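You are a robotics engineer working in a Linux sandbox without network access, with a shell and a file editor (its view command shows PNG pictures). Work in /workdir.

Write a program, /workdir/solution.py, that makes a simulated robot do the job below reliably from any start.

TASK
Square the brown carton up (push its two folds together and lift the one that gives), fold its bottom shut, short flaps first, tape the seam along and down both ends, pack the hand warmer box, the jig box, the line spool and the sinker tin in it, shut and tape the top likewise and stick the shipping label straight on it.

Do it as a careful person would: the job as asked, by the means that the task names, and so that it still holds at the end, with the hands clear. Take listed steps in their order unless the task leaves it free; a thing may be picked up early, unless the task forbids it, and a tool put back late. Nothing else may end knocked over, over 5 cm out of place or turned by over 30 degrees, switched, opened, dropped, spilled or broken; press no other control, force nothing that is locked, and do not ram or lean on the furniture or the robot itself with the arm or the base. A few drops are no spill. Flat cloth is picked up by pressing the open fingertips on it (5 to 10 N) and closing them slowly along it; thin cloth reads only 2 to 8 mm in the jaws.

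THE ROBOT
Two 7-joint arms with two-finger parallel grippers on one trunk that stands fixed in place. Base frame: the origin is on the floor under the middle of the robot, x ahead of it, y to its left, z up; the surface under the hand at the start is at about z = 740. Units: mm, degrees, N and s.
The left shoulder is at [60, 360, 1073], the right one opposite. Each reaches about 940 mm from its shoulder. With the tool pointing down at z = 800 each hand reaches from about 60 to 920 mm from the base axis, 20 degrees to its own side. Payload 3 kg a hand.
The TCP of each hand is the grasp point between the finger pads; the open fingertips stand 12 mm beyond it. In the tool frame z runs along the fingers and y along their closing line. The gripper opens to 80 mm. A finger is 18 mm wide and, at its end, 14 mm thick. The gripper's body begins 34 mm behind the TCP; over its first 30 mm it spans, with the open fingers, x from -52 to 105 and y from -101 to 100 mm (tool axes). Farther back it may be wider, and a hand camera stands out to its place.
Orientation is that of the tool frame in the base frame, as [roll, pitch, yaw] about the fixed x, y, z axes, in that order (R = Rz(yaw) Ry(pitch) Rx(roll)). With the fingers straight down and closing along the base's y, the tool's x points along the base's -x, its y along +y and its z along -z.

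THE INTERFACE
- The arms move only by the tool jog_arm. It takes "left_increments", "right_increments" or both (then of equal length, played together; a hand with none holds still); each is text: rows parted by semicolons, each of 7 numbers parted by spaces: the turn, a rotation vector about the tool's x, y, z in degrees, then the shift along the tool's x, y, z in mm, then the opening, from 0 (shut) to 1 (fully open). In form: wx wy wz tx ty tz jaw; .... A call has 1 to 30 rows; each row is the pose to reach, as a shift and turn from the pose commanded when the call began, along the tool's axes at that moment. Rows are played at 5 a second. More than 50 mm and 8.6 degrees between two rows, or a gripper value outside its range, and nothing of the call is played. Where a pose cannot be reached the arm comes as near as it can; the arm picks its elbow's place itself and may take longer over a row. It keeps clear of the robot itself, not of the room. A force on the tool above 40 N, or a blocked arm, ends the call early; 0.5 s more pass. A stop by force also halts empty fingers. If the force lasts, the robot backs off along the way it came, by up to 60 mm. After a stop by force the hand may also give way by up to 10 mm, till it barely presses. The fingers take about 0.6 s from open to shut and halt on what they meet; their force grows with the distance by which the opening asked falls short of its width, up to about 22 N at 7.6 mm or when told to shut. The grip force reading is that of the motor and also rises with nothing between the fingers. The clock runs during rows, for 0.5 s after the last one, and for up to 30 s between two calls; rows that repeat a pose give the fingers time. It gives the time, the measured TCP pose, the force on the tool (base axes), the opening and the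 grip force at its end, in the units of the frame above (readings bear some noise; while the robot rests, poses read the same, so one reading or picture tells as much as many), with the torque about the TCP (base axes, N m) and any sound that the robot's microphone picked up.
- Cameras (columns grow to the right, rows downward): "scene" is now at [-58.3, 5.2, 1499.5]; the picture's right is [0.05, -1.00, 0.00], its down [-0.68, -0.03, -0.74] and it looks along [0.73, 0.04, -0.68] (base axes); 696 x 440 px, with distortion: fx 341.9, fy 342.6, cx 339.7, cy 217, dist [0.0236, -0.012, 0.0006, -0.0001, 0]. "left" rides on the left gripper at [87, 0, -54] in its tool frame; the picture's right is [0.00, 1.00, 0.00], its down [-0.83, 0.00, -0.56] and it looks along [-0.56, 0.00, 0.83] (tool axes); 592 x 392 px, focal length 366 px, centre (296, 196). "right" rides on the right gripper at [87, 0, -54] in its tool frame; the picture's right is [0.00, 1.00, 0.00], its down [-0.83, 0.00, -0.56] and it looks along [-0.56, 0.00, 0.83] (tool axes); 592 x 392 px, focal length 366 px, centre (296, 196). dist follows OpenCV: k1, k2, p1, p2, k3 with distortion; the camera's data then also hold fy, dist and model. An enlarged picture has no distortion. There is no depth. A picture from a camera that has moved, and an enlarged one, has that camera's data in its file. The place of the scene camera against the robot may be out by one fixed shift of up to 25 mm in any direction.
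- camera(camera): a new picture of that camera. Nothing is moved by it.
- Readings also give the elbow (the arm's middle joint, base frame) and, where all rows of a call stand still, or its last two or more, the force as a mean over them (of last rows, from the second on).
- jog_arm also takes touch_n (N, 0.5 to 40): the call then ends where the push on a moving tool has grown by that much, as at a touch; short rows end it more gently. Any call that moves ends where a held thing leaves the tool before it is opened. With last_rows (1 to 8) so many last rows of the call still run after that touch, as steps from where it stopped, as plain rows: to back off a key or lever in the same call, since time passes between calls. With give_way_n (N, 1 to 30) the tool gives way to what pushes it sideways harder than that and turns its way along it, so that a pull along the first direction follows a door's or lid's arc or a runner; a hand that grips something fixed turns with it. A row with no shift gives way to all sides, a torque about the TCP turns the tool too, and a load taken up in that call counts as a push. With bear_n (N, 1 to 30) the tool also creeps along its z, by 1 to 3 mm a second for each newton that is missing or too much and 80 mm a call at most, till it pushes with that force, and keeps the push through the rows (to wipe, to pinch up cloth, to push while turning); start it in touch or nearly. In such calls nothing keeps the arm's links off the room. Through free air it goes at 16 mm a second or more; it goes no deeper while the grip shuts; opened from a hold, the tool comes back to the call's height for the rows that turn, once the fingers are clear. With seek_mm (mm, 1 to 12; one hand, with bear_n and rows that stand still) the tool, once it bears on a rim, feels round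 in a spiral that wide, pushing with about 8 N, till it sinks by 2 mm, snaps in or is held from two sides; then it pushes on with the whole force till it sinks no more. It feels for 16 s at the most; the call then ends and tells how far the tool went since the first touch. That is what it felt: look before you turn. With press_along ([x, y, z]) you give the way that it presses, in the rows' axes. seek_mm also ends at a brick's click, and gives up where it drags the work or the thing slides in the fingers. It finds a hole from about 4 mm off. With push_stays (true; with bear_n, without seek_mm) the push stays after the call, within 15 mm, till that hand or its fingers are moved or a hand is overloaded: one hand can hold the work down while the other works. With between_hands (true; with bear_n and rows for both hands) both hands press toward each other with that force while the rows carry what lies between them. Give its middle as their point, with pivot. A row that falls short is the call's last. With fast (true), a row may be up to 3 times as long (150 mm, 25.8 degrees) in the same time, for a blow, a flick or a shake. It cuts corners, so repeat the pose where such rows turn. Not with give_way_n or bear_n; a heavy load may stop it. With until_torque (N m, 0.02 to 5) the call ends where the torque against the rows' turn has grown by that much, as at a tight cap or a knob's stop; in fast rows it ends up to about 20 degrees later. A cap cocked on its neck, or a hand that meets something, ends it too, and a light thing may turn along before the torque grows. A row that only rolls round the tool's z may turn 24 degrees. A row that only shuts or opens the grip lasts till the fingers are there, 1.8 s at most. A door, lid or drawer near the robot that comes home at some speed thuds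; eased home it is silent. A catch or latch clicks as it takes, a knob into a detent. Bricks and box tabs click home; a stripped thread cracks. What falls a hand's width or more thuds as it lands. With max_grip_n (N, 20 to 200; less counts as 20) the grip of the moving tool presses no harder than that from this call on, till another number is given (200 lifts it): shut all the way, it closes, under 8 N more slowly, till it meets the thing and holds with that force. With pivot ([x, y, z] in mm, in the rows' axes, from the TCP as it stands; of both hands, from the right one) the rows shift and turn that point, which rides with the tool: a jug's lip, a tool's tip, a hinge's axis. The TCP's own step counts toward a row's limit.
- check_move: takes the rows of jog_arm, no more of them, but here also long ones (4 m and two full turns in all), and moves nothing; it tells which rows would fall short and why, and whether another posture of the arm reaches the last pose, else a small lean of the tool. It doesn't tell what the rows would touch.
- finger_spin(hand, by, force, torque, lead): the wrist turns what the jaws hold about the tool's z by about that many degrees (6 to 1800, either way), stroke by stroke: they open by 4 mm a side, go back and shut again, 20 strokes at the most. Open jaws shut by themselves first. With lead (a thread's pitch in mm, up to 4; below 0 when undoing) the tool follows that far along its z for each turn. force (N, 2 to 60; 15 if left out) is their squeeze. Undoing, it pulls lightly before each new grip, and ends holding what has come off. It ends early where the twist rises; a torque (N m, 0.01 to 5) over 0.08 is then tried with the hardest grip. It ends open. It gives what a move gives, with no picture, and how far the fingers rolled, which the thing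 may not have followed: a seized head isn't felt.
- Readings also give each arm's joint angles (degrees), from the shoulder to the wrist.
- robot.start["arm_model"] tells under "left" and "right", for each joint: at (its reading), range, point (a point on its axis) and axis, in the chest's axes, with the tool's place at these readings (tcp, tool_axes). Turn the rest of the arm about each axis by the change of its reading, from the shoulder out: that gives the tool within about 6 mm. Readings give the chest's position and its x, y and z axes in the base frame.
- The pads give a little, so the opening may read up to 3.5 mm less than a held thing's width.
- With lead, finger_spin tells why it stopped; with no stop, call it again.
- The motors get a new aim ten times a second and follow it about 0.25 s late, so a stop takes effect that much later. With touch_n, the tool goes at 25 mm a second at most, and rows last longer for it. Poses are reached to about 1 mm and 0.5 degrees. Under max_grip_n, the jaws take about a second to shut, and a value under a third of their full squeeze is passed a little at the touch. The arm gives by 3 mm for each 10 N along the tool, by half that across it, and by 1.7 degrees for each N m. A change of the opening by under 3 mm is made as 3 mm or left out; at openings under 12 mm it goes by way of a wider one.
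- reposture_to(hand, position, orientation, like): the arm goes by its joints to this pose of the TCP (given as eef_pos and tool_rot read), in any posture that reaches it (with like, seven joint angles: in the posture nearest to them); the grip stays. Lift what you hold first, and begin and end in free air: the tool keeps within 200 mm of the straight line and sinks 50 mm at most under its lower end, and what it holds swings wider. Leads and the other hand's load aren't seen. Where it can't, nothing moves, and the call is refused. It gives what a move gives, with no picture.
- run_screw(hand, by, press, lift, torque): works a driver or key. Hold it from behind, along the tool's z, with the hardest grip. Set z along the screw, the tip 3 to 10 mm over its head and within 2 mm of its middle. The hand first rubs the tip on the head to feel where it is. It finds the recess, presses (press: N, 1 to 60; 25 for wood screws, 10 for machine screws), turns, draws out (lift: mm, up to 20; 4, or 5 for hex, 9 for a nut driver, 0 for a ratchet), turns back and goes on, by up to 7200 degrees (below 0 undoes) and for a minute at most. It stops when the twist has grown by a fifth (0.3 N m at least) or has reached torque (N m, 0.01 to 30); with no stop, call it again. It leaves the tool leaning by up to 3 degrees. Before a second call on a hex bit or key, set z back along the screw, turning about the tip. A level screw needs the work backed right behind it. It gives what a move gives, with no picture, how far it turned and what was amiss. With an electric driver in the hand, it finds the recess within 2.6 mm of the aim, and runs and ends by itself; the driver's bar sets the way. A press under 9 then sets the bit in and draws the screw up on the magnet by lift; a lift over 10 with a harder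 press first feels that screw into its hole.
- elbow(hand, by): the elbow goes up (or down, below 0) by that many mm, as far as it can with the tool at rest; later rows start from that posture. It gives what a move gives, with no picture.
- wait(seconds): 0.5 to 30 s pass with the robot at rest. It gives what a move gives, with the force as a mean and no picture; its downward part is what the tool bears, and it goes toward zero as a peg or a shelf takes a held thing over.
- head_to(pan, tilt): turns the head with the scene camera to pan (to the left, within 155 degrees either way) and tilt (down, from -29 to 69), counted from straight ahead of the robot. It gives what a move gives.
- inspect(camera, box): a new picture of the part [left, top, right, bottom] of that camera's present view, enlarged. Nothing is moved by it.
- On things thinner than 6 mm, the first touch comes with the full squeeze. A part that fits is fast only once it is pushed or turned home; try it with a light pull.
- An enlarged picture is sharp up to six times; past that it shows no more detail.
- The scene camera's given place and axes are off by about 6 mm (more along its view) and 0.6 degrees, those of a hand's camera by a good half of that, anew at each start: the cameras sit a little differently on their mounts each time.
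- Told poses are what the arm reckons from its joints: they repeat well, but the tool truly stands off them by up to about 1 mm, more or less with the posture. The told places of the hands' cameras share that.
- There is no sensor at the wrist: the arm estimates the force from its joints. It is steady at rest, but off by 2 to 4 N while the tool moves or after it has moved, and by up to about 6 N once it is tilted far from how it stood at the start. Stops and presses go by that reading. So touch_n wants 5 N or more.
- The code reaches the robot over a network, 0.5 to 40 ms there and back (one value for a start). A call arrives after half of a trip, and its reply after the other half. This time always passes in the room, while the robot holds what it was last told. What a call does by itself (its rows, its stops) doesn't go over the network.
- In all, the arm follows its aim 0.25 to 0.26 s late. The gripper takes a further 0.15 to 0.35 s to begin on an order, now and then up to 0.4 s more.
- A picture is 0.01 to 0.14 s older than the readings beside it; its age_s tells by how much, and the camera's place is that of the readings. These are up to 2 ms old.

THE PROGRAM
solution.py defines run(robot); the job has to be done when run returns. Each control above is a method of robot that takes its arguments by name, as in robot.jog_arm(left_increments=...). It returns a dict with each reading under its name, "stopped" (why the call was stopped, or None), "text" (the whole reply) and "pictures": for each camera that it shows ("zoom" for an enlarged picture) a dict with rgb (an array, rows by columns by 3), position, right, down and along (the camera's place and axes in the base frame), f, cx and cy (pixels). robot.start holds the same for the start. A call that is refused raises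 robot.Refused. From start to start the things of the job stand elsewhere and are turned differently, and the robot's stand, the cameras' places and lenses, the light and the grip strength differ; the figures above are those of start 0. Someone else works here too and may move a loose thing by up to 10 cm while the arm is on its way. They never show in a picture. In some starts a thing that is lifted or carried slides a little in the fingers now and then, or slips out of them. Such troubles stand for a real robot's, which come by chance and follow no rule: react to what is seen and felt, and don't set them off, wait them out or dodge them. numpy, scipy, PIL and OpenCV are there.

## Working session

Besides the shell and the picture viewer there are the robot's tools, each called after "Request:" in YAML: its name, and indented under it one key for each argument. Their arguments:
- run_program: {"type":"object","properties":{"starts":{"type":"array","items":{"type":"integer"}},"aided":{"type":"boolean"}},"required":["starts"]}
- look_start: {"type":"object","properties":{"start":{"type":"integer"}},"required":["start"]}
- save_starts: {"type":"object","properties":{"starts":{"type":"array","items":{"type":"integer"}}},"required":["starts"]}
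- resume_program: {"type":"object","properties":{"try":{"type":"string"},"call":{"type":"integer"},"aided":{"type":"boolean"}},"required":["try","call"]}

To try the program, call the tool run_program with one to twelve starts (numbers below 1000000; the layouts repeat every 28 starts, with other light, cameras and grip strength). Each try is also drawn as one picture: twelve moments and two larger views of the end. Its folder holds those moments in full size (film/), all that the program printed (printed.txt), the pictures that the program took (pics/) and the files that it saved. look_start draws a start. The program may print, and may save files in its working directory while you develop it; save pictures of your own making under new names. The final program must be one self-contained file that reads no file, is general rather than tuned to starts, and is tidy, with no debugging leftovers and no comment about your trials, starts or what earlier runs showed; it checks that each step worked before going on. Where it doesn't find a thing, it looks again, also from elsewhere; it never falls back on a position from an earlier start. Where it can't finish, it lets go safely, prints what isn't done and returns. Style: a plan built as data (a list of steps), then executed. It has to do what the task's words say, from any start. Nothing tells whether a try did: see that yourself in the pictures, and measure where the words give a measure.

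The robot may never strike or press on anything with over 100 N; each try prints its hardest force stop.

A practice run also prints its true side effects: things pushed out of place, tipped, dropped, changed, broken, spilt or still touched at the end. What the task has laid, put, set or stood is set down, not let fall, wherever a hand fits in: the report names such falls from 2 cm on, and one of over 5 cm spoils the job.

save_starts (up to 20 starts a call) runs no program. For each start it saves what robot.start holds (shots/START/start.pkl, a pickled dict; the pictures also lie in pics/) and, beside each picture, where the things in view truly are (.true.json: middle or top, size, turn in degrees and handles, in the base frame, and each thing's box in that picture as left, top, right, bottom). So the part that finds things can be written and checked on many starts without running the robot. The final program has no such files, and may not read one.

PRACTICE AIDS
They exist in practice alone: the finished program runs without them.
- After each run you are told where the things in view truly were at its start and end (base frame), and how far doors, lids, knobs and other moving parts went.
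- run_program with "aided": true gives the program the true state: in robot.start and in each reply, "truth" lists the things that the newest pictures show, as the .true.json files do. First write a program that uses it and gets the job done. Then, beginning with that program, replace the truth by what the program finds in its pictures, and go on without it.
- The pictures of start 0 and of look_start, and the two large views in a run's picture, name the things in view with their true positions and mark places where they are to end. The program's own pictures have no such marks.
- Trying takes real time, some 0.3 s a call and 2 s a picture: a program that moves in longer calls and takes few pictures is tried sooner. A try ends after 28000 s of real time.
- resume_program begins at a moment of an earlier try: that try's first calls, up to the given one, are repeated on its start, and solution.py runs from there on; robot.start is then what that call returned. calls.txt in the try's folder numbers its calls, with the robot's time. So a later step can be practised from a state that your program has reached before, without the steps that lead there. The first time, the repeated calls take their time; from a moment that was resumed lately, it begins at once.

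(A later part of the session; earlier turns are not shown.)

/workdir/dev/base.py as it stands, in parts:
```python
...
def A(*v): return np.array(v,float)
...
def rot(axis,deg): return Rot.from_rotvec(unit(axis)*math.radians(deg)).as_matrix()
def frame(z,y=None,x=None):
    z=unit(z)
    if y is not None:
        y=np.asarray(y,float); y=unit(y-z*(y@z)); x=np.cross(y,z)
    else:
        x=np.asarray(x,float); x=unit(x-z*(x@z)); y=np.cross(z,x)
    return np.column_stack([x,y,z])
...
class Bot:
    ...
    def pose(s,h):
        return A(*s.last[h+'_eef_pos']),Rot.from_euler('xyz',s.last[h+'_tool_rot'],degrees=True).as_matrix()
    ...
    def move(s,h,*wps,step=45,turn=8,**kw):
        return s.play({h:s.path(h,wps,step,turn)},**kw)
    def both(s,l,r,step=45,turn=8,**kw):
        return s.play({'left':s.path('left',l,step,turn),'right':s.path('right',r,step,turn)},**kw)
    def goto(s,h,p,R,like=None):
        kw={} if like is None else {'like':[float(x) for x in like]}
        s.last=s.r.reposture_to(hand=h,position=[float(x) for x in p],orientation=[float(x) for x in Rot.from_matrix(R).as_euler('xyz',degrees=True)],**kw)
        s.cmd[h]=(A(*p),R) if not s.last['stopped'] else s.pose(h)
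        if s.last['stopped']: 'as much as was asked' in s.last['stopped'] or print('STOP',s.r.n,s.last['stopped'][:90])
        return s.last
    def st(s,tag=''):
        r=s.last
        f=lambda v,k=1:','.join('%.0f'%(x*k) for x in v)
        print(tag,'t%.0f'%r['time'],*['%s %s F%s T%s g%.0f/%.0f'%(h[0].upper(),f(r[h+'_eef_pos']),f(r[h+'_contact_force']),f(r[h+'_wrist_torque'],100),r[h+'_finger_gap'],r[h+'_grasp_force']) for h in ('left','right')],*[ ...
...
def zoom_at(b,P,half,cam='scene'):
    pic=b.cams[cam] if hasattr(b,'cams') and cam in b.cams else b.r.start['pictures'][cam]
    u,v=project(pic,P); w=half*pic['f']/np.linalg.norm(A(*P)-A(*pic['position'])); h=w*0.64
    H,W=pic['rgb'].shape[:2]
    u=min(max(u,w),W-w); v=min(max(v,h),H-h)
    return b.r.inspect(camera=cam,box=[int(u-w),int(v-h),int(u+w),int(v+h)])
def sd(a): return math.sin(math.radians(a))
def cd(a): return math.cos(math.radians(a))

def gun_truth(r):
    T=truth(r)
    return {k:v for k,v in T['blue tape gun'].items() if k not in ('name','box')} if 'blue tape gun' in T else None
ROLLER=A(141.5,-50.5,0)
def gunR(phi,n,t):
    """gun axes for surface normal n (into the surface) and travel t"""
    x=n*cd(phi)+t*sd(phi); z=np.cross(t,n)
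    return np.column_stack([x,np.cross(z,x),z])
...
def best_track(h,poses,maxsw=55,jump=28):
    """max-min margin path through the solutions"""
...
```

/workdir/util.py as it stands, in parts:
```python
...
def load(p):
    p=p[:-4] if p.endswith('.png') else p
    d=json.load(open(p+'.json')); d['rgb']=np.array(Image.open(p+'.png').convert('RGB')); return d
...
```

```bash
cd /workdir; ls; ls dev runs; cat dev/base.py
```

```text
dev
ksearch.py
mont.py
pics
runs
shots
solution.py
start0
tab.py
util.py
dev:
a1.py
a2.py
b1.py
base.py
look1.py
look2.py
look3.py

runs:
002_start1
004_start1
005_start1
006_start18
007_start18
008_start18
009_start18
010_start18
011_start18
012_start18
013_start18
import numpy as np, math, pickle
from scipy.spatial.transform import Rotation as Rot
import cv2
def A(*v): return np.array(v,float)
def unit(v):
    v=np.asarray(v,float); return v/np.linalg.norm(v)
def rot(axis,deg): return Rot.from_rotvec(unit(axis)*math.radians(deg)).as_matrix()
def frame(z,y=None,x=None):
    z=unit(z)
    if y is not None:
        y=np.asarray(y,float); y=unit(y-z*(y@z)); x=np.cross(y,z)
    else:
        x=np.asarray(x,float); x=unit(x-z*(x@z)); y=np.cross(z,x)
    return np.column_stack([x,y,z])
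X,Y,Z=np.eye(3)
DOWN=frame([0,0,-1],[0,1,0])
def ang(R0,R1): return math.degrees(np.linalg.norm(Rot.from_matrix(R0.T@R1).as_rotvec()))
class Kin:
    def __init__(s,start,h):
        m=start['arm_model'][h]; C=A(*start['chest position'])
        s.at=A(*m['at']); s.rng=np.array(m['range'],float); s.pt=np.array(m['point'])+C
        s.ax=np.array([unit(a) for a in m['axis']]); s.tcp=A(*m['tcp'])+C; s.R=Rot.from_matrix(np.array(m['tool_axes']).T).as_matrix()
    def fk(s,q):
        Rs=Rot.from_rotvec(s.ax*np.radians(q-s.at)[:,None]).as_matrix()
        R=np.eye(3); t=np.zeros(3); P=[];W=[]
        for i in range(7):
            P.append(R@s.pt[i]+t); W.append(R@s.ax[i])
            t=t+R@(s.pt[i]-Rs[i]@s.pt[i]); R=R@Rs[i]
        return R@s.tcp+t,R@s.R,np.array(P),np.array(W)
    def ik(s,p,R,q,iters=60,margin=3,null=0.0):
        q=np.array(q,float); lo=s.rng[:,0]+margin; hi=s.rng[:,1]-margin
        for it in range(iters):
            p0,R0,P,W=s.fk(q)
            e=np.r_[(p-p0)/300,Rot.from_matrix(R@R0.T).as_rotvec()]
            if np.abs(e).max()<5e-4 and (not null or it>15): break
            J=np.vstack([np.cross(W,p0-P).T/300,W.T]); w=np.ones(7)
            for _ in range(3):
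                Jw=J*w; Pi=Jw.T@np.linalg.inv(Jw@Jw.T+1e-3*np.eye(6)); dq=np.degrees(Pi@e)
                bad=((q+dq<lo)&(dq<0))|((q+dq>hi)&(dq>0))
                if not bad.any(): break
                w[bad]=0.02
            if null:
                u=(2*q-lo-hi)/(hi-lo); dq-=null*(np.eye(7)-Pi@Jw)@(u**5)*20
            q=np.clip(q+dq*min(1,15/max(np.abs(dq).max(),1e-9)),lo,hi)
        p0,R0,_,_=s.fk(q)
        return q,np.linalg.norm(p-p0)+5*ang(R0,R)
class Log:
    STD=('time','left_','right_','left joints','right joints','chest','head pan')
    def __init__(s,robot):
        s._r=robot; s.start=robot.start; s.Refused=robot.Refused; s.f=open('log.txt','w'); s.n=0
    def __getattr__(s,k):
        fn=getattr(s._r,k)
        def call(**kw):
            r=fn(**kw); s.n+=1
            f=lambda v,k=1:','.join('%.0f'%(x*k) for x in v)
            st=' '.join('%s %s F%s T%s g%.0f/%.0f'%(h[0].upper(),f(r[h+'_eef_pos']),f(r[h+'_contact_force']),f(r[h+'_wrist_torque'],100),r[h+'_finger_gap'],r[h+'_grasp_force']) for h in ('left','right')) if 'left_eef_pos' in r else ''
            s.f.write('%d %s %s | %s | %s\n'%(s.n,k,{a:(v.count(';')+1 if 'incr' in a else v) for a,v in kw.items()},st,' / '.join(l for l in r['text'].split('\n') if not l.startswith(s.STD)))); s.f.flush()
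            return r
        return call
class Bot:
    def __init__(s,robot):
        robot=Log(robot)
        s.r=robot; s.last=robot.start; s.cmd={}; s.jaw={}
        s.kin={h:Kin(robot.start,h) for h in ('left','right')} if 'arm_model' in robot.start else None
        for h in ('left','right'):
            s.cmd[h]=s.pose(h); s.jaw[h]=min(1,s.last[h+'_finger_gap']/80)
    def pose(s,h):
        return A(*s.last[h+'_eef_pos']),Rot.from_euler('xyz',s.last[h+'_tool_rot'],degrees=True).as_matrix()
    def path(s,h,wps,step=45,turn=8):
        p,R=s.cmd[h]; j=s.jaw[h]; out=[]
        for w in wps:
            p1=p if w[0] is None else A(*w[0]); R1=R if len(w)<2 or w[1] is None else w[1]; j=j if len(w)<3 or w[2] is None else w[2]
            rv=Rot.from_matrix(R.T@R1).as_rotvec()
            n=max(1,math.ceil(np.linalg.norm(p1-p)/step),math.ceil(math.degrees(np.linalg.norm(rv))/turn))
            for i in range(1,n+1): out.append((p+(p1-p)*i/n,R@Rot.from_rotvec(rv*i/n).as_matrix(),j))
            p,R=p1,R1
        return out
    def play(s,rows,**kw):
        n=max(len(v) for v in rows.values())
        rows={h:v+[v[-1]]*(n-len(v)) for h,v in rows.items()}
        for i in range(0,n,30):
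            args={}
            for h,v in rows.items():
                p0,R0=s.cmd[h]
                args[h+'_increments']='; '.join(' '.join('%.3f'%x for x in [*np.degrees(Rot.from_matrix(R0.T@R).as_rotvec()),*(R0.T@(p-p0)),j]) for p,R,j in v[i:i+30])
            s.last=s.r.jog_arm(**args,**kw)
            for h,v in rows.items():
                p,R,j=v[i:i+30][-1]; s.cmd[h]=(p,R); s.jaw[h]=j
                pm,Rm=s.pose(h)
                if not s.last['stopped'] and (np.linalg.norm(pm-p)>8+0.6*np.linalg.norm(s.last[h+'_contact_force']) or ang(R,Rm)>4+2*np.linalg.norm(s.last[h+'_wrist_torque'])):
                    print('SHORT',h,p.round(),pm.round(),round(ang(R,Rm),1),s.last[h+'_joint angles'],s.last['text'][:0]); s.cmd[h]=(pm,Rm)
            if s.last['stopped']:
                'as much as was asked' in s.last['stopped'] or print('STOP',s.r.n,s.last['stopped'][:90])
                for h in (rows if 'as much as was asked' in s.last['stopped'] else s.cmd): s.cmd[h]=s.pose(h)
                break
        return s.last
    def move(s,h,*wps,step=45,turn=8,**kw):
        return s.play({h:s.path(h,wps,step,turn)},**kw)
    def both(s,l,r,step=45,turn=8,**kw):
        return s.play({'left':s.path('left',l,step,turn),'right':s.path('right',r,step,turn)},**kw)
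    def goto(s,h,p,R,like=None):
        kw={} if like is None else {'like':[float(x) for x in like]}
        s.last=s.r.reposture_to(hand=h,position=[float(x) for x in p],orientation=[float(x) for x in Rot.from_matrix(R).as_euler('xyz',degrees=True)],**kw)
        s.cmd[h]=(A(*p),R) if not s.last['stopped'] else s.pose(h)
        if s.last['stopped']: 'as much as was asked' in s.last['stopped'] or print('STOP',s.r.n,s.last['stopped'][:90])
        return s.last
    def st(s,tag=''):
        r=s.last
        f=lambda v,k=1:','.join('%.0f'%(x*k) for x in v)
        print(tag,'t%.0f'%r['time'],*['%s %s F%s T%s g%.0f/%.0f'%(h[0].upper(),f(r[h+'_eef_pos']),f(r[h+'_contact_force']),f(r[h+'_wrist_torque'],100),r[h+'_finger_gap'],r[h+'_grasp_force']) for h in ('left','right')],*[l for l in r['text'].split('\n') if 'sound' in l or 'hear' in l])
def truth(r):
    t=r['truth']; t=t['things'] if isinstance(t,dict) else t
    return {x['name']:x for x in t}
def angles(r):
    T=truth(r); out=[]
    for k,v in T.items():
        if 'now' in v and abs(v['now'])>1: out.append('%s=%g'%(''.join(w[0] for w in k.split()[2:]),v['now']))
    if 'brown carton inside' in T: out.append('in=%d,%d,%d/%d'%(*T['brown carton inside'].get('top'),T['brown carton inside'].get('yaw')))
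    if 'brown carton' in T: out.append('c=%d,%d,%d/%d/%d'%(*T['brown carton']['centre'],T['brown carton']['yaw'],T['brown carton']['tilt']))
    return ' '.join(sorted(out))
CAM_P=A(87,0,-54); CAM_R=np.column_stack([A(0,1,0),unit([-0.8272,0,-0.562]),unit([-0.562,0,0.8272])])
def cam_pose(target,dist,along,right):
    z=unit(along); x=A(*right); x=unit(x-z*(x@z)); y=np.cross(z,x)
    R=np.column_stack([x,y,z])@CAM_R.T
    return A(*target)-z*dist-R@CAM_P,R
def project(pic,P):
    d=np.asarray(P,float)-A(*pic['position']); z=d@A(*pic['along']); x=d@A(*pic['right'])/z; y=d@A(*pic['down'])/z
    if pic.get('dist') is not None:
        k1,k2,p1,p2,k3=pic['dist']; r2=x*x+y*y; k=1+k1*r2+k2*r2*r2+k3*r2**3
        x,y=x*k+2*p1*x*y+p2*(r2+2*x*x),y*k+p1*(r2+2*y*y)+2*p2*x*y
    return np.stack([pic['cx']+pic['f']*x,pic['cy']+pic.get('fy',pic['f'])*y],-1)
def zoom_at(b,P,half,cam='scene'):
    pic=b.cams[cam] if hasattr(b,'cams') and cam in b.cams else b.r.start['pictures'][cam]
    u,v=project(pic,P); w=half*pic['f']/np.linalg.norm(A(*P)-A(*pic['position'])); h=w*0.64
    H,W=pic['rgb'].shape[:2]
    u=min(max(u,w),W-w); v=min(max(v,h),H-h)
    return b.r.inspect(camera=cam,box=[int(u-w),int(v-h),int(u+w),int(v+h)])
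def sd(a): return math.sin(math.radians(a))
def cd(a): return math.cos(math.radians(a))

def gun_truth(r):
    T=truth(r)
    return {k:v for k,v in T['blue tape gun'].items() if k not in ('name','box')} if 'blue tape gun' in T else None
ROLLER=A(141.5,-50.5,0)
def gunR(phi,n,t):
    """gun axes for surface normal n (into the surface) and travel t"""
    x=n*cd(phi)+t*sd(phi); z=np.cross(t,n)
    return np.column_stack([x,np.cross(z,x),z])
LIM=np.array([[-164,164],[-99,99],[-164,164],[6,174],[-164,164],[-33,179],[-209,119]],float)
def _r(axis,a):
    return Rot.from_rotvec(np.outer(a,axis)).as_matrix()
def postures(h,p,R,stepq=2):
    """all joint solutions (degrees), their margin and elbow swivel"""
    side=1 if h=='right' else -1
    S=A(60,-360*side,1073)
    q7=np.radians(np.arange(-209,119.1,stepq))*side
    R6=R@_r(Z,-q7); d=p-R6@A(-88,0,207)-S
    a,b=math.hypot(82.5,316),math.hypot(82.5,384)
    c=((d*d).sum(1)-a*a-b*b)/(2*a*b); ok=np.abs(c)<1
    q7,R6,d,c=q7[ok],R6[ok],d[ok],c[ok]
    q4=np.arccos(c)+math.atan2(82.5,316)+math.atan2(82.5,384)
    vx=82.5*np.cos(q4)-316*np.sin(q4)-82.5; vz=82.5*np.sin(q4)+316*np.cos(q4)+384
    v6=np.einsum('nji,nj->ni',R6,d); s5=-v6[:,1]/vx; ok=np.abs(s5)<1
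    if not ok.any(): return np.zeros((0,7)),np.zeros(0),np.zeros(0)
    two=lambda v:np.concatenate([v[ok],v[ok]])
    q5=np.arcsin(s5[ok]); q5=np.r_[q5,np.pi-q5]
    q7,R6,d,q4,vx,vz,v6=map(two,(q7,R6,d,q4,vx,vz,v6))
    q6=np.arctan2(vx*np.cos(q5),vz)-np.arctan2(v6[:,0],v6[:,2])
    R3=R6@_r(Y,-q6)@_r(Z,-q5)@_r(Y,-q4)
    q2=np.arccos(np.clip(R3[:,2,2],-1,1)); q1=np.arctan2(R3[:,1,2],R3[:,0,2]); q3=np.arctan2(R3[:,2,1],-R3[:,2,0])
    back=np.abs(q1)>np.pi/2
    q1=q1+np.pi*back; q3=q3+np.pi*back; q2=np.where(back,-q2,q2)
    w=lambda v:(v+np.pi)%(2*np.pi)-np.pi
    q=np.degrees(np.column_stack([w(q1)*side,q2,w(q3)*side,q4,w(q5)*side,w(q6),q7*side]))
    m=np.minimum(q-LIM[:,0],LIM[:,1]-q); m[:,3]=np.minimum(m[:,3],q[:,3]-27)
    u=d/np.linalg.norm(d,axis=1)[:,None]; e=R3@A(82.5,0,316); e-=u*(e*u).sum(1)[:,None]
    up=Z-u*u[:,2:]; sw=np.degrees(np.arctan2((np.cross(up,e)*u).sum(1),(up*e).sum(1)))*side
    return q,m.min(1),sw
def comfort(h,p,R,maxsw=55):
    q,m,sw=postures(h,p,R)
    if not len(q): return -99,None,0
    sc=np.minimum(m,(maxsw+25-np.abs(sw))*0.7)-0.02*np.abs(sw); i=sc.argmax()
    return sc[i],q[i],sw[i]
def best_track(h,poses,maxsw=55,jump=28):
    """max-min margin path through the solutions"""
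    prev=None; hist=[]
    for p,R in poses:
        q,m,sw=postures(h,p,R,2)
        if not len(q): return -99,[]
        sc=np.minimum(m,(maxsw+25-np.abs(sw))*0.7)
        k=sc>-15
        if not k.any(): return -50,[]
        q,sc,sw=q[k],sc[k],sw[k]
        if prev is None: val=sc; src=None
        else:
            D=np.abs(q[:,None,3:]-prev[0][None,:,3:]).max(2); D=np.maximum(D,np.abs(sw[:,None]-prev[2][None]))
            V=np.where(D<jump,prev[1][None]-0.002*D,-40); src=V.argmax(1); val=np.minimum(V.max(1),sc)
        prev=(q,val,sw); hist.append((q,sw,src))
    i=prev[1].argmax(); best=prev[1][i]; out=[]
    for q,sw,src in hist[::-1]:
        out.append(np.r_[q[i],sw[i]])
        if src is not None: i=src[i]
    return best,np.array(out[::-1])
```

```bash
cd /workdir; cat dev/a1.py; echo ------; cat dev/a2.py; echo ------; cat dev/b1.py; echo -----; cat util.py; cat mont.py
```

```text
def sd(a): return math.sin(math.radians(a))
def cd(a): return math.cos(math.radians(a))
def run(robot):
    b=Bot(robot)
    T=truth(robot.start); t=T['brown carton inside']; yaw=t['yaw']+90
    ex=rot(Z,yaw)@X; ey=rot(Z,yaw)@Y
    c=A(*t['top'])+45*ex; c[2]=740
    def peek(tag):
        r=zoom_at(b,c+A(0,-40,70),300); b.st(tag); print('    ',angles(r))
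    def left(tl,dy=0,dz=0):
        R=frame(-Z*cd(tl)-ey*sd(tl),x=ey)
        return (c+ey*(102+dy)+Z*(1+dz+18*sd(tl))-R@A(-9,0,12),R,0.75)
    RR=frame(-Z*cd(10)+ey*sd(10),y=ey)
    pR=c-ey*(250+8)+Z*3.5-RR@A(0,-40,12)
    b.both([left(0,8,80)],[(pR+Z*80,RR,1)])
    b.both([left(0,6)],[(pR,RR,1)],step=20)
    b.move('left',left(0))
    b.move('right',(pR+ey*25,),touch_n=8,step=5)
    b.st('touch')
    p0=b.cmd['right'][0]+ey*6
    def arc(th):
        slide=np.interp(th,[30,55,75,90,150],[0,3,8,10,10])
        return p0+ey*150*(1-cd(th))+Z*(150*sd(th)-slide)
    b.move('right',(p0,))
    for a0,a1 in [(0,25),(25,35),(35,55),(55,75),(75,90),(90,105)]:
        aa=np.linspace(a0,a1,6)[1:]
        b.both([left(np.interp(a,[30,70],[0,25]),max(0,a-78)*1.3,max(0,a-95)*3) for a in aa],[(arc(a),) for a in aa])
        peek(a1)
    b.move('left',left(25,150,200))
    for a0,a1 in [(105,120),(120,140),(140,110),(110,80)]:
        aa=np.linspace(a0,a1,6)[1:]
        b.move('right',*[(arc(a),) for a in aa])
        peek(a1)
    b.move('right',(b.cmd['right'][0]-ey*10+Z*50,))
    peek('free')
------
def run(robot):
    b=Bot(robot); robot=b.r
    def state():
        r=zoom_at(b,A(600,-250,760),300); T=truth(r); t=T['brown carton inside']; yaw=t['yaw']+90
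        ex=rot(Z,yaw)@X; ey=rot(Z,yaw)@Y
        c=A(*t['top'])+45*ex; c[2]=740
        th=T['brown carton left wall']['now'] if 'brown carton left wall' in T else 180-T['brown carton back wall']['now']
        return c,ex,ey,th
    lift=25
    for tl,hl,tr,hr in [(12,4,10,8.7),(12,4,10,7),(12,4,10,5),(12,4,10,10),(8,2.7,10,7),(16,5.2,10,7),(0,0.5,10,7),(12,4,20,7)]:
        c,ex,ey,th=state()
        RL=frame(-Z*cd(tl)-ey*sd(tl),x=ey)
        pL=c+ey*102+Z*hl-RL@A(-9,0,12)
        RR=frame(-Z*cd(tr)+ey*sd(tr),y=ey)
        pR=c-ey*(250+6)-ex*15+Z*hr-RR@A(0,-40,12)
        b.both([(pL+ey*6+Z*50,RL,0.75)],[(pR+Z*50,RR,1)])
        b.both([(pL+ey*6,),(pL,)],[(pR,)],step=20)
        F0=A(*b.last['right_contact_force'])
        b.move('right',(pR+ey*18,),touch_n=6,step=4)
        p0=b.cmd['right'][0]
        b.move('right',(p0+ey*6,),*[(p0+ey*(6+l**2/700)+Z*l,) for l in np.linspace(0,lift,4)],step=12)
        Fs=[]
        for k in range(4):
            F=-(A(*b.last['right_contact_force'])-F0)@ey; th1=state()[3]; Fs.append((round(F),th1))
            if F>22 or th1>th+3 or F<2: break
            b.move('right',(b.cmd['right'][0]+ey*5,),(None,),(None,))
        b.move('right',(p0+ey*(6+lift**2/700)+Z*lift,),(p0+ey*5,),(p0-ey*10,),(p0-ey*10+Z*60,),step=8)
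        print((tl,hl,tr,hr),'th0',th,'adv %.1f'%((p0-pR)@ey),Fs)
        b.move('left',(pL+ey*6,),(pL+ey*6+Z*50,))
------
def run(robot):
    b=Bot(robot); robot=b.r
    g=A(661,-571,769); Rg=rot(Z,15)
    tilt=30
    Tg=A(-50,-16,0); Rt=frame([sd(tilt),0,-cd(tilt)],y=Y)   # tool in gun frame
    def tool(o,R): return o+R@Tg,R@Rt
    def at_roller(p,R): return tool(p-R@ROLLER,R)
    def peek(tag,half=200):
        p,R=b.pose('right'); r=zoom_at(b,p+R@Rt.T@A(90,0,0),half); b.st(tag); print('   ',gun_truth(r),'exp',(p-R@Rt.T@Tg).round(),b.last['right_joint angles'])
    p,R=tool(g,Rg)
    b.both([([500,300,1000],)],[(p+Z*80,R,0.6)]); b.move('right',(p,),step=15)
    b.move('right',(None,None,0),(None,),(None,),(None,),(None,))
    peek('grip')
    b.move('right',(p+Z*100,),step=15); peek('lift')
    b.last=robot.wait(seconds=5); peek('wait')
    b.move('right',(p+Z*250,))
    R0=gunR(0,-Z,Y)
    b.move('right',at_roller(A(577,-420,830),R0)); peek('vert')
    # left hand holds the carton
    b.move('left',([577,-140,850],DOWN,0)); b.move('left',([577,-140,770],),step=20); b.move('left',([577,-140,750],),touch_n=8,step=5); b.move('left',(b.cmd['left'][0]-Z*5,))
    b.move('right',at_roller(A(577,-420,780),R0),step=15)
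    b.move('right',at_roller(A(577,-420,750),R0),touch_n=6,step=5)
    b.move('right',(b.cmd['right'][0]-Z*3,)); peek('press',120)
    b.move('right',(b.cmd['right'][0]+Y*40,),step=8); peek('drawn',120)
    b.move('right',(b.cmd['right'][0]+Y*40,),step=8); peek('drawn',120)
    b.move('right',(b.cmd['right'][0]+Y*10+Z*20,),step=8); peek('up',120)
-----
import json,sys,numpy as np,cv2
sys.path.insert(0,'/workdir/dev')
from base import *
from PIL import Image
def load(p):
    p=p[:-4] if p.endswith('.png') else p
    d=json.load(open(p+'.json')); d['rgb']=np.array(Image.open(p+'.png').convert('RGB')); return d
def ortho(pic,o,ex,ey,xr,yr,s=3,grid=20):
    xs=np.arange(xr[0],xr[1],1/s); ys=np.arange(yr[1],yr[0],-1/s)
    P=A(*o)+xs[None,:,None]*A(*ex)+ys[:,None,None]*A(*ey)
    uv=project(pic,P).astype(np.float32)-0.5
    im=cv2.remap(pic['rgb'],uv[...,0],uv[...,1],cv2.INTER_CUBIC)
    if grid:
        ov=im.copy()
        for x in range(int(np.ceil(xr[0]/grid))*grid,xr[1],grid):
            u=int((x-xr[0])*s); cv2.line(ov,(u,0),(u,im.shape[0]),(255,0,0) if x==0 else (255,255,0),1); cv2.putText(im,str(x),(u+1,10),0,0.35,(255,255,255),1); cv2.putText(ov,str(x),(u+1,10),0,0.35,(255,255,255),1)
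        for y in range(int(np.ceil(yr[0]/grid))*grid,yr[1],grid):
            v=int((yr[1]-y)*s); cv2.line(ov,(0,v),(im.shape[1],v),(255,0,0) if y==0 else (255,255,0),1); cv2.putText(im,str(y),(1,v-1),0,0.35,(255,255,255),1); cv2.putText(ov,str(y),(1,v-1),0,0.35,(255,255,255),1)
        im=cv2.addWeighted(im,0.65,ov,0.35,0)
    return im
def stack(ims,path,horiz=True):
    if horiz:
        h=max(i.shape[0] for i in ims); W=np.hstack([np.pad(i,((0,h-i.shape[0]),(0,4),(0,0))) for i in ims])
    else:
        w=max(i.shape[1] for i in ims); W=np.vstack([np.pad(i,((0,4),(0,w-i.shape[1]),(0,0))) for i in ims])
    if path: Image.fromarray(W).save(path)
    return W
def ray(pic,u,v):
    return A(*pic['position']),unit(A(*pic['along'])+A(*pic['right'])*(u-pic['cx'])/pic['f']+A(*pic['down'])*(v-pic['cy'])/pic.get('fy',pic['f']))
def tri(*obs):
    M=np.zeros((3,3)); b=np.zeros(3)
    for pic,u,v in obs:
        o,d=ray(pic,u,v); Q=np.eye(3)-np.outer(d,d); M+=Q; b+=Q@o
    return np.linalg.solve(M,b)
import sys,glob,os
from PIL import Image,ImageDraw
# usage: mont.py out cols scale files...
out,cols,sc=sys.argv[1],int(sys.argv[2]),float(sys.argv[3]); fs=sys.argv[4:]
ims=[Image.open(f).convert('RGB') for f in fs]
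ims=[i.resize((int(i.width*sc),int(i.height*sc)),Image.LANCZOS) for i in ims]
w=max(i.width for i in ims); h=max(i.height for i in ims)
W=Image.new('RGB',(w*cols,h*((len(ims)+cols-1)//cols)))
for k,(i,f) in enumerate(zip(ims,fs)):
    d=ImageDraw.Draw(i); d.rectangle([0,0,130,12],fill='black'); d.text((1,0),os.path.basename(f),fill='yellow')
    W.paste(i,(k%cols*w,k//cols*h))
W.save(out)
```

```bash
cd /workdir; cat runs/013_start18/log.txt | cut -c1-420; ls runs/013_start18 runs/013_start18/pics; cat shots/0/pics/000_scene.true.json | head -150
```

```text
1 jog_arm {'left_increments': 8, 'right_increments': 8} | L 500,300,1000 F-1,1,2 T-11,-6,-10 g80/0 R 617,-599,850 F0,-0,-0 T17,0,8 g48/0 | 
2 jog_arm {'right_increments': 6} | L 500,300,1000 F-1,1,2 T-6,-1,-4 g80/0 R 616,-599,770 F-1,-2,0 T31,13,17 g48/0 | 
3 jog_arm {'right_increments': 5} | L 500,300,1000 F-1,1,2 T-5,0,-5 g80/0 R 616,-599,769 F1,-2,-2 T16,23,13 g22/45 | 
4 inspect {'camera': 'scene', 'box': [398, 134, 495, 196]} |  | 7.13 times; it has an f, cx and cy of its own
5 jog_arm {'right_increments': 7} | L 500,300,1000 F-0,1,2 T-8,-1,-3 g80/0 R 616,-599,869 F1,-1,-5 T-6,36,4 g22/45 | 
6 inspect {'camera': 'scene', 'box': [404, 110, 506, 175]} |  | 6.80 times; it has an f, cx and cy of its own
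7 wait {'seconds': 5} | L 500,300,1000 F-0,1,2 T-6,-1,-7 g80/0 R 616,-599,869 F1,-1,-5 T-5,36,5 g22/45 | 
8 inspect {'camera': 'scene', 'box': [404, 110, 506, 175]} |  | 6.80 times; it has an f, cx and cy of its own
9 jog_arm {'right_increments': 4} | L 500,300,999 F1,1,2 T-4,6,-10 g80/0 R 617,-599,1018 F3,-1,-6 T2,51,11 g22/46 | 
10 jog_arm {'right_increments': 22} | L 500,300,999 F0,2,2 T-20,15,-8 g80/0 R 583,-477,1022 F1,-1,-5 T12,-10,-4 g22/45 | right hand out of reach, approached as far as the arm can: row 19 (row 19: joint 6 at its end (1 is at the shoulder); short by 3.0 mm and 3.0 degrees)
11 inspect {'camera': 'scene', 'box': [378, 113, 500, 190]} |  | 5.75 times; it has an f, cx and cy of its own
12 jog_arm {'left_increments': 11} | L 577,-140,851 F0,1,3 T-1,6,-6 g0/35 R 583,-477,1022 F1,-0,-7 T7,-12,8 g22/45 | 
13 jog_arm {'left_increments': 4} | L 577,-140,770 F0,2,1 T-21,7,3 g0/35 R 583,-477,1022 F1,-1,-6 T20,-17,10 g22/45 | 
14 jog_arm {'left_increments': 4, 'touch_n': 8} | L 577,-140,760 F0,2,3 T-23,1,0 g0/34 R 583,-478,1023 F1,-1,-6 T11,-19,7 g22/45 | stopped in row 4 (left hand): the force on the tool changed by as much as was asked; the commanded pose now lies on the row's line, as far along as the tool got
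15 jog_arm {'left_increments': 1} | L 578,-141,760 F-3,4,12 T-21,2,-3 g0/35 R 583,-477,1023 F1,-1,-6 T15,-16,9 g22/45 | 
16 jog_arm {'right_increments': 4} | L 578,-141,760 F-3,3,11 T-19,3,0 g0/35 R 583,-476,1021 F0,-1,-6 T18,-15,13 g22/45 | right hand out of reach, approached as far as the arm can: row 1 (row 1: joint 6 at its end (1 is at the shoulder); short by 12.0 mm and 6.0 degrees)
17 jog_arm {'right_increments': 17, 'touch_n': 6} | L 578,-141,760 F-3,4,11 T-23,0,1 g0/35 R 582,-476,1021 F0,-1,-6 T9,-31,7 g22/45 | right hand out of reach, approached as far as the arm can: row 1 (row 1: joint 6 at its end (1 is at the shoulder); short by 4.0 mm and 1.0 degrees)
18 jog_arm {'right_increments': 1} | L 578,-141,760 F-3,3,12 T-21,3,-4 g0/34 R 582,-476,1019 F1,-2,-7 T17,-21,13 g22/45 | 
19 inspect {'camera': 'scene', 'box': [403, 130, 476, 176]} |  | 9.60 times; it has an f, cx and cy of its own
20 jog_arm {'right_increments': 5} | L 578,-141,760 F-3,3,11 T-21,1,-3 g0/35 R 582,-476,1019 F1,-2,-7 T17,-20,14 g22/45 | right hand out of reach, approached as far as the arm can: row 1 (row 1: joint 6 at its end (1 is at the shoulder); short by 8.0 mm and 0.0 degrees)
21 inspect {'camera': 'scene', 'box': [403, 130, 476, 176]} |  | 9.60 times; it has an f, cx and cy of its own
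22 jog_arm {'right_increments': 5} | L 578,-141,760 F-1,2,10 T-23,-1,1 g0/35 R 582,-460,1021 F1,-1,-6 T10,-16,6 g22/45 | right hand out of reach, approached as far as the arm can: row 3 (row 3: joint 6 at its end (1 is at the shoulder); short by 8.0 mm and 0.0 degrees)
23 inspect {'camera': 'scene', 'box': [398, 130, 471, 177]} |  | 9.40 times; it has an f, cx and cy of its own
24 jog_arm {'right_increments': 3} | L 578,-141,760 F-1,1,10 T-26,0,-1 g0/35 R 582,-451,1040 F0,-1,-5 T16,-12,3 g22/45 | 
25 inspect {'camera': 'scene', 'box': [396, 124, 470, 172]} |  | 9.21 times; it has an f, cx and cy of its own
runs/013_start18:
calls.txt
film
film.png
log.txt
pics
printed.txt
solution.py

runs/013_start18/pics:
000_left.json
000_left.png
000_right.json
000_right.png
000_scene.json
000_scene.png
005_zoom.json
005_zoom.png
007_zoom.json
007_zoom.png
010_zoom.json
010_zoom.png
014_zoom.json
014_zoom.png
023_zoom.json
023_zoom.png
025_zoom.json
025_zoom.png
028_zoom.json
028_zoom.png
030_zoom.json
030_zoom.png
{"time_s": 0.0, "things": [{"name": "brown carton", "centre": [750.0, -175.0, 742.0], "size": [200.0, 101.0, 4.0], "yaw": -90.0, "tilt": 0, "foot_top_z": [740.0, 743.0]}, {"name": "hand warmer box", "centre": [611.0, 194.0, 757.0], "size": [80.0, 52.0, 34.0], "yaw": 17.0, "tilt": 0, "foot_top_z": [740.0, 774.0], "box": [281, 230, 304, 261]}, {"name": "brown carton inside", "top": [705.0, -175.0, 818.0], "size": [188.0, 138.0], "yaw": -90.0}, {"name": "jig box", "centre": [848.0, 223.0, 753.0], "size": [85.0, 50.0, 26.0], "yaw": -110.0, "tilt": 0, "foot_top_z": [740.0, 766.0], "box": [280, 184, 310, 204]}, {"name": "line spool", "centre": [742.0, 150.0, 752.0], "size": [54.0, 54.0, 24.0], "yaw": -27.0, "tilt": 0, "foot_top_z": [740.0, 764.0], "box": [304, 208, 322, 224]}, {"name":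 "sinker tin", "centre": [672.0, -3.0, 754.0], "size": [49.0, 49.0, 28.0], "yaw": -27.0, "tilt": 0, "foot_top_z": [740.0, 768.0], "box": [353, 225, 369, 242]}, {"name": "shipping label", "centre": [858.0, 48.0, 815.0], "size": [76.0, 114.0, 0.0], "yaw": -84.0, "tilt": 0, "foot_top_z": [814.0, 816.0], "box": [335, 169, 360, 191]}, {"name": "brown carton back bottom flap", "centre": [661.0, -325.0, 751.0], "handles": [[631.0, -357.0, 751.0]], "moves": "turns", "axis": [0.0, -1.0, 0.0], "pivot": [699.0, -325.0, 751.0], "now": 0.0, "shut_open": [90.0, 0.0], "box": [434, 231, 508, 254]}, {"name": "brown carton right bottom flap", "centre": [665.0, -350.0, 744.0], "handles": [[635.0, -326.0, 744.0]], "moves": "turns", "axis": [0.0, 1.0, -0.03], "pivot": [703.0, -350.0, 744.0], "now": -0.0, "shut_open": [90.0, 0.0], "box": [455, 251, 503, 254]}, {"name": "brown carton front bottom flap", "centre": [661.0, -175.0, 742.0], "handles": [[631.0, -143.0, 742.0]], "moves": "turns", "axis": [0.0, 1.0, 0.0], "pivot": [699.0, -175.0, 742.0], "now": 0.0, "shut_open": [90.0, 0.0], "box": [385, 231, 453, 253]}, {"name": "brown carton left bottom flap", "centre": [665.0, -150.0, 748.0], "handles": [[635.0, -174.0, 749.0]], "moves": "turns", "axis": [0.0, -1.0, 0.03], "pivot": [703.0, -150.0, 748.0], "now": 0.0, "shut_open": [90.0, 0.0], "box": [385, 229, 436, 250]}, {"name": "brown carton back wall", "centre": [750.0, -325.0, 751.0], "moves": "turns", "axis": [-1.0, 0.0, 0.0], "pivot": [750.0, -425.0, 749.0], "now": 178.0, "shut_open": [90.0, 0.0], "box": [429, 209, 501, 235]}, {"name": "brown carton left wall", "centre": [750.0, -150.0, 748.0], "moves": "turns", "axis": [-1.0, 0.0, 0.0], "pivot": [750.0, -225.0, 749.0], "now": 2.0, "shut_open": [90.0, 0.0], "box": [383, 209, 434, 230]}, {"name":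 "brown carton back top flap", "centre": [839.0, -325.0, 751.0], "handles": [[869.0, -325.0, 751.0]], "moves": "turns", "axis": [0.0, 1.0, 0.0], "pivot": [801.0, -325.0, 751.0], "now": 0.0, "shut_open": [90.0, 0.0], "box": [427, 194, 491, 211]}, {"name": "label feeder", "centre": [884.0, 51.0, 777.0], "size": [120.0, 118.0, 75.0], "yaw": -84.0, "tilt": 0, "foot_top_z": [740.0, 815.0], "box": [328, 165, 366, 201]}]}
```

View /workdir/start0/pics/000_scene.png

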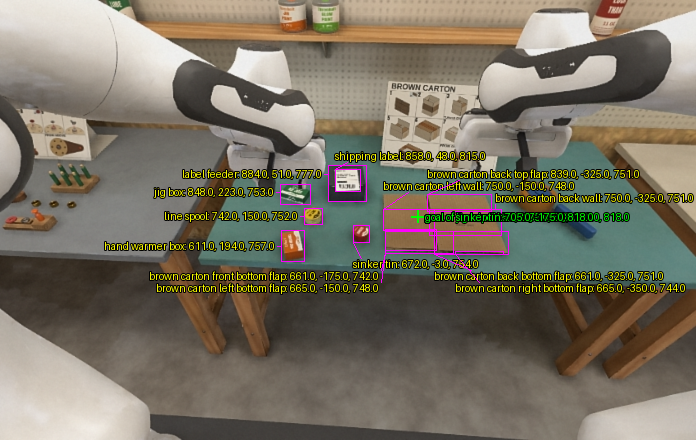

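```bash
cd /workdir; python - <<'E'
import json
t=json.load(open('shots/18/pics/000_scene.true.json'))
for x in t['things']:
    if 'now' not in x: print({k:v for k,v in x.items() if k!='box'})
E
cat > dev/c1.py <<'E'
def run(robot):
    b=Bot(robot); robot=b.r
    g=A(661,-571,769); Rg=rot(Z,15)
    tilt=0
    Tg=A(-45,-16,-4); Rt=frame([sd(tilt),0,-cd(tilt)],y=Y)   # tool in gun frame
    def tool(o,R): return o+R@Tg,R@Rt
    def at_roller(p,R): return tool(p-R@ROLLER,R)
    def peek(tag,half=200):
        p,R=b.pose('right'); r=zoom_at(b,p+R@Rt.T@A(150,0,0),half); b.st(tag); print('   ',gun_truth(r),'exp',(p-R@Rt.T@Tg).round())
    p,R=tool(g,Rg)
    b.both([([500,300,1000],)],[(p+Z*80,R,0.6)]); b.move('right',(p,),step=15)
    b.move('right',(None,None,0),(None,),(None,),(None,),(None,))
    b.move('right',(p+Z*100,),step=15)
    b.move('right',(p+Z*250,))
    t=rot(Z,165)@X
    P0=A(680,-290,765)
    poses=[at_roller(P0+Z*80,gunR(0,-Z,t)),at_roller(P0,gunR(0,-Z,t)),at_roller(P0+t*80,gunR(0,-Z,t)),at_roller(P0+t*160,gunR(0,-Z,t)),at_roller(P0+t*160,gunR(20,-Z,t))]
    m,qs=best_track('right',poses); print(m,qs.round())
    b.goto('right',*poses[0],like=qs[0][:7]); print(b.last['right_joint angles'])
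    peek('vert')
    b.move('left',([577,-140,850],frame(-Z-0.5*Y,x=Y),0)); b.move('left',([577,-150,770],),step=20); b.move('left',([577,-150,750],),touch_n=8,step=5); b.move('left',(b.cmd['left'][0]-Z*5,))
    b.move('right',at_roller(P0+Z*15,gunR(0,-Z,t)),step=15)
    b.move('right',at_roller(P0-Z*15,gunR(0,-Z,t)),touch_n=6,step=5)
    b.move('right',(b.cmd['right'][0]-Z*3,)); peek('press',120)
    for k in range(3):
        b.move('right',(b.cmd['right'][0]+t*30,),step=8); peek('drawn',120)
    b.move('right',(b.cmd['right'][0]+t*10+Z*20,),step=8); peek('up',120)
E
cat dev/base.py dev/c1.py > solution.py
```

```text
{'name': 'brown carton', 'centre': [577.0, -214.0, 742.0], 'size': [200.0, 101.0, 4.0], 'yaw': -88.0, 'tilt': 0, 'foot_top_z': [740.0, 743.0]}
{'name': 'hand warmer box', 'centre': [748.0, 114.0, 757.0], 'size': [80.0, 52.0, 34.0], 'yaw': -139.0, 'tilt': 0, 'foot_top_z': [740.0, 774.0]}
{'name': 'brown carton inside', 'top': [532.0, -216.0, 818.0], 'size': [188.0, 138.0], 'yaw': -88.0}
{'name': 'jig box', 'centre': [548.0, 1.0, 753.0], 'size': [85.0, 50.0, 26.0], 'yaw': -70.0, 'tilt': 0, 'foot_top_z': [740.0, 766.0]}
{'name': 'line spool', 'centre': [508.0, 196.0, 752.0], 'size': [54.0, 54.0, 24.0], 'yaw': -27.0, 'tilt': 0, 'foot_top_z': [740.0, 764.0]}
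{'name': 'sinker tin', 'centre': [584.0, 105.0, 754.0], 'size': [49.0, 49.0, 28.0], 'yaw': -165.0, 'tilt': 0, 'foot_top_z': [740.0, 768.0]}
{'name': 'shipping label', 'centre': [770.0, -32.0, 815.0], 'size': [76.0, 114.0, 0.0], 'yaw': -81.0, 'tilt': 0, 'foot_top_z': [814.0, 816.0]}
{'name': 'blue tape gun', 'centre': [661.0, -571.0, 769.0], 'size': [307.0, 125.0, 58.0], 'yaw': 15.0, 'tilt': 0, 'foot_top_z': [740.0, 798.0], 'handles': [[575.0, -612.0, 769.0]]}
```

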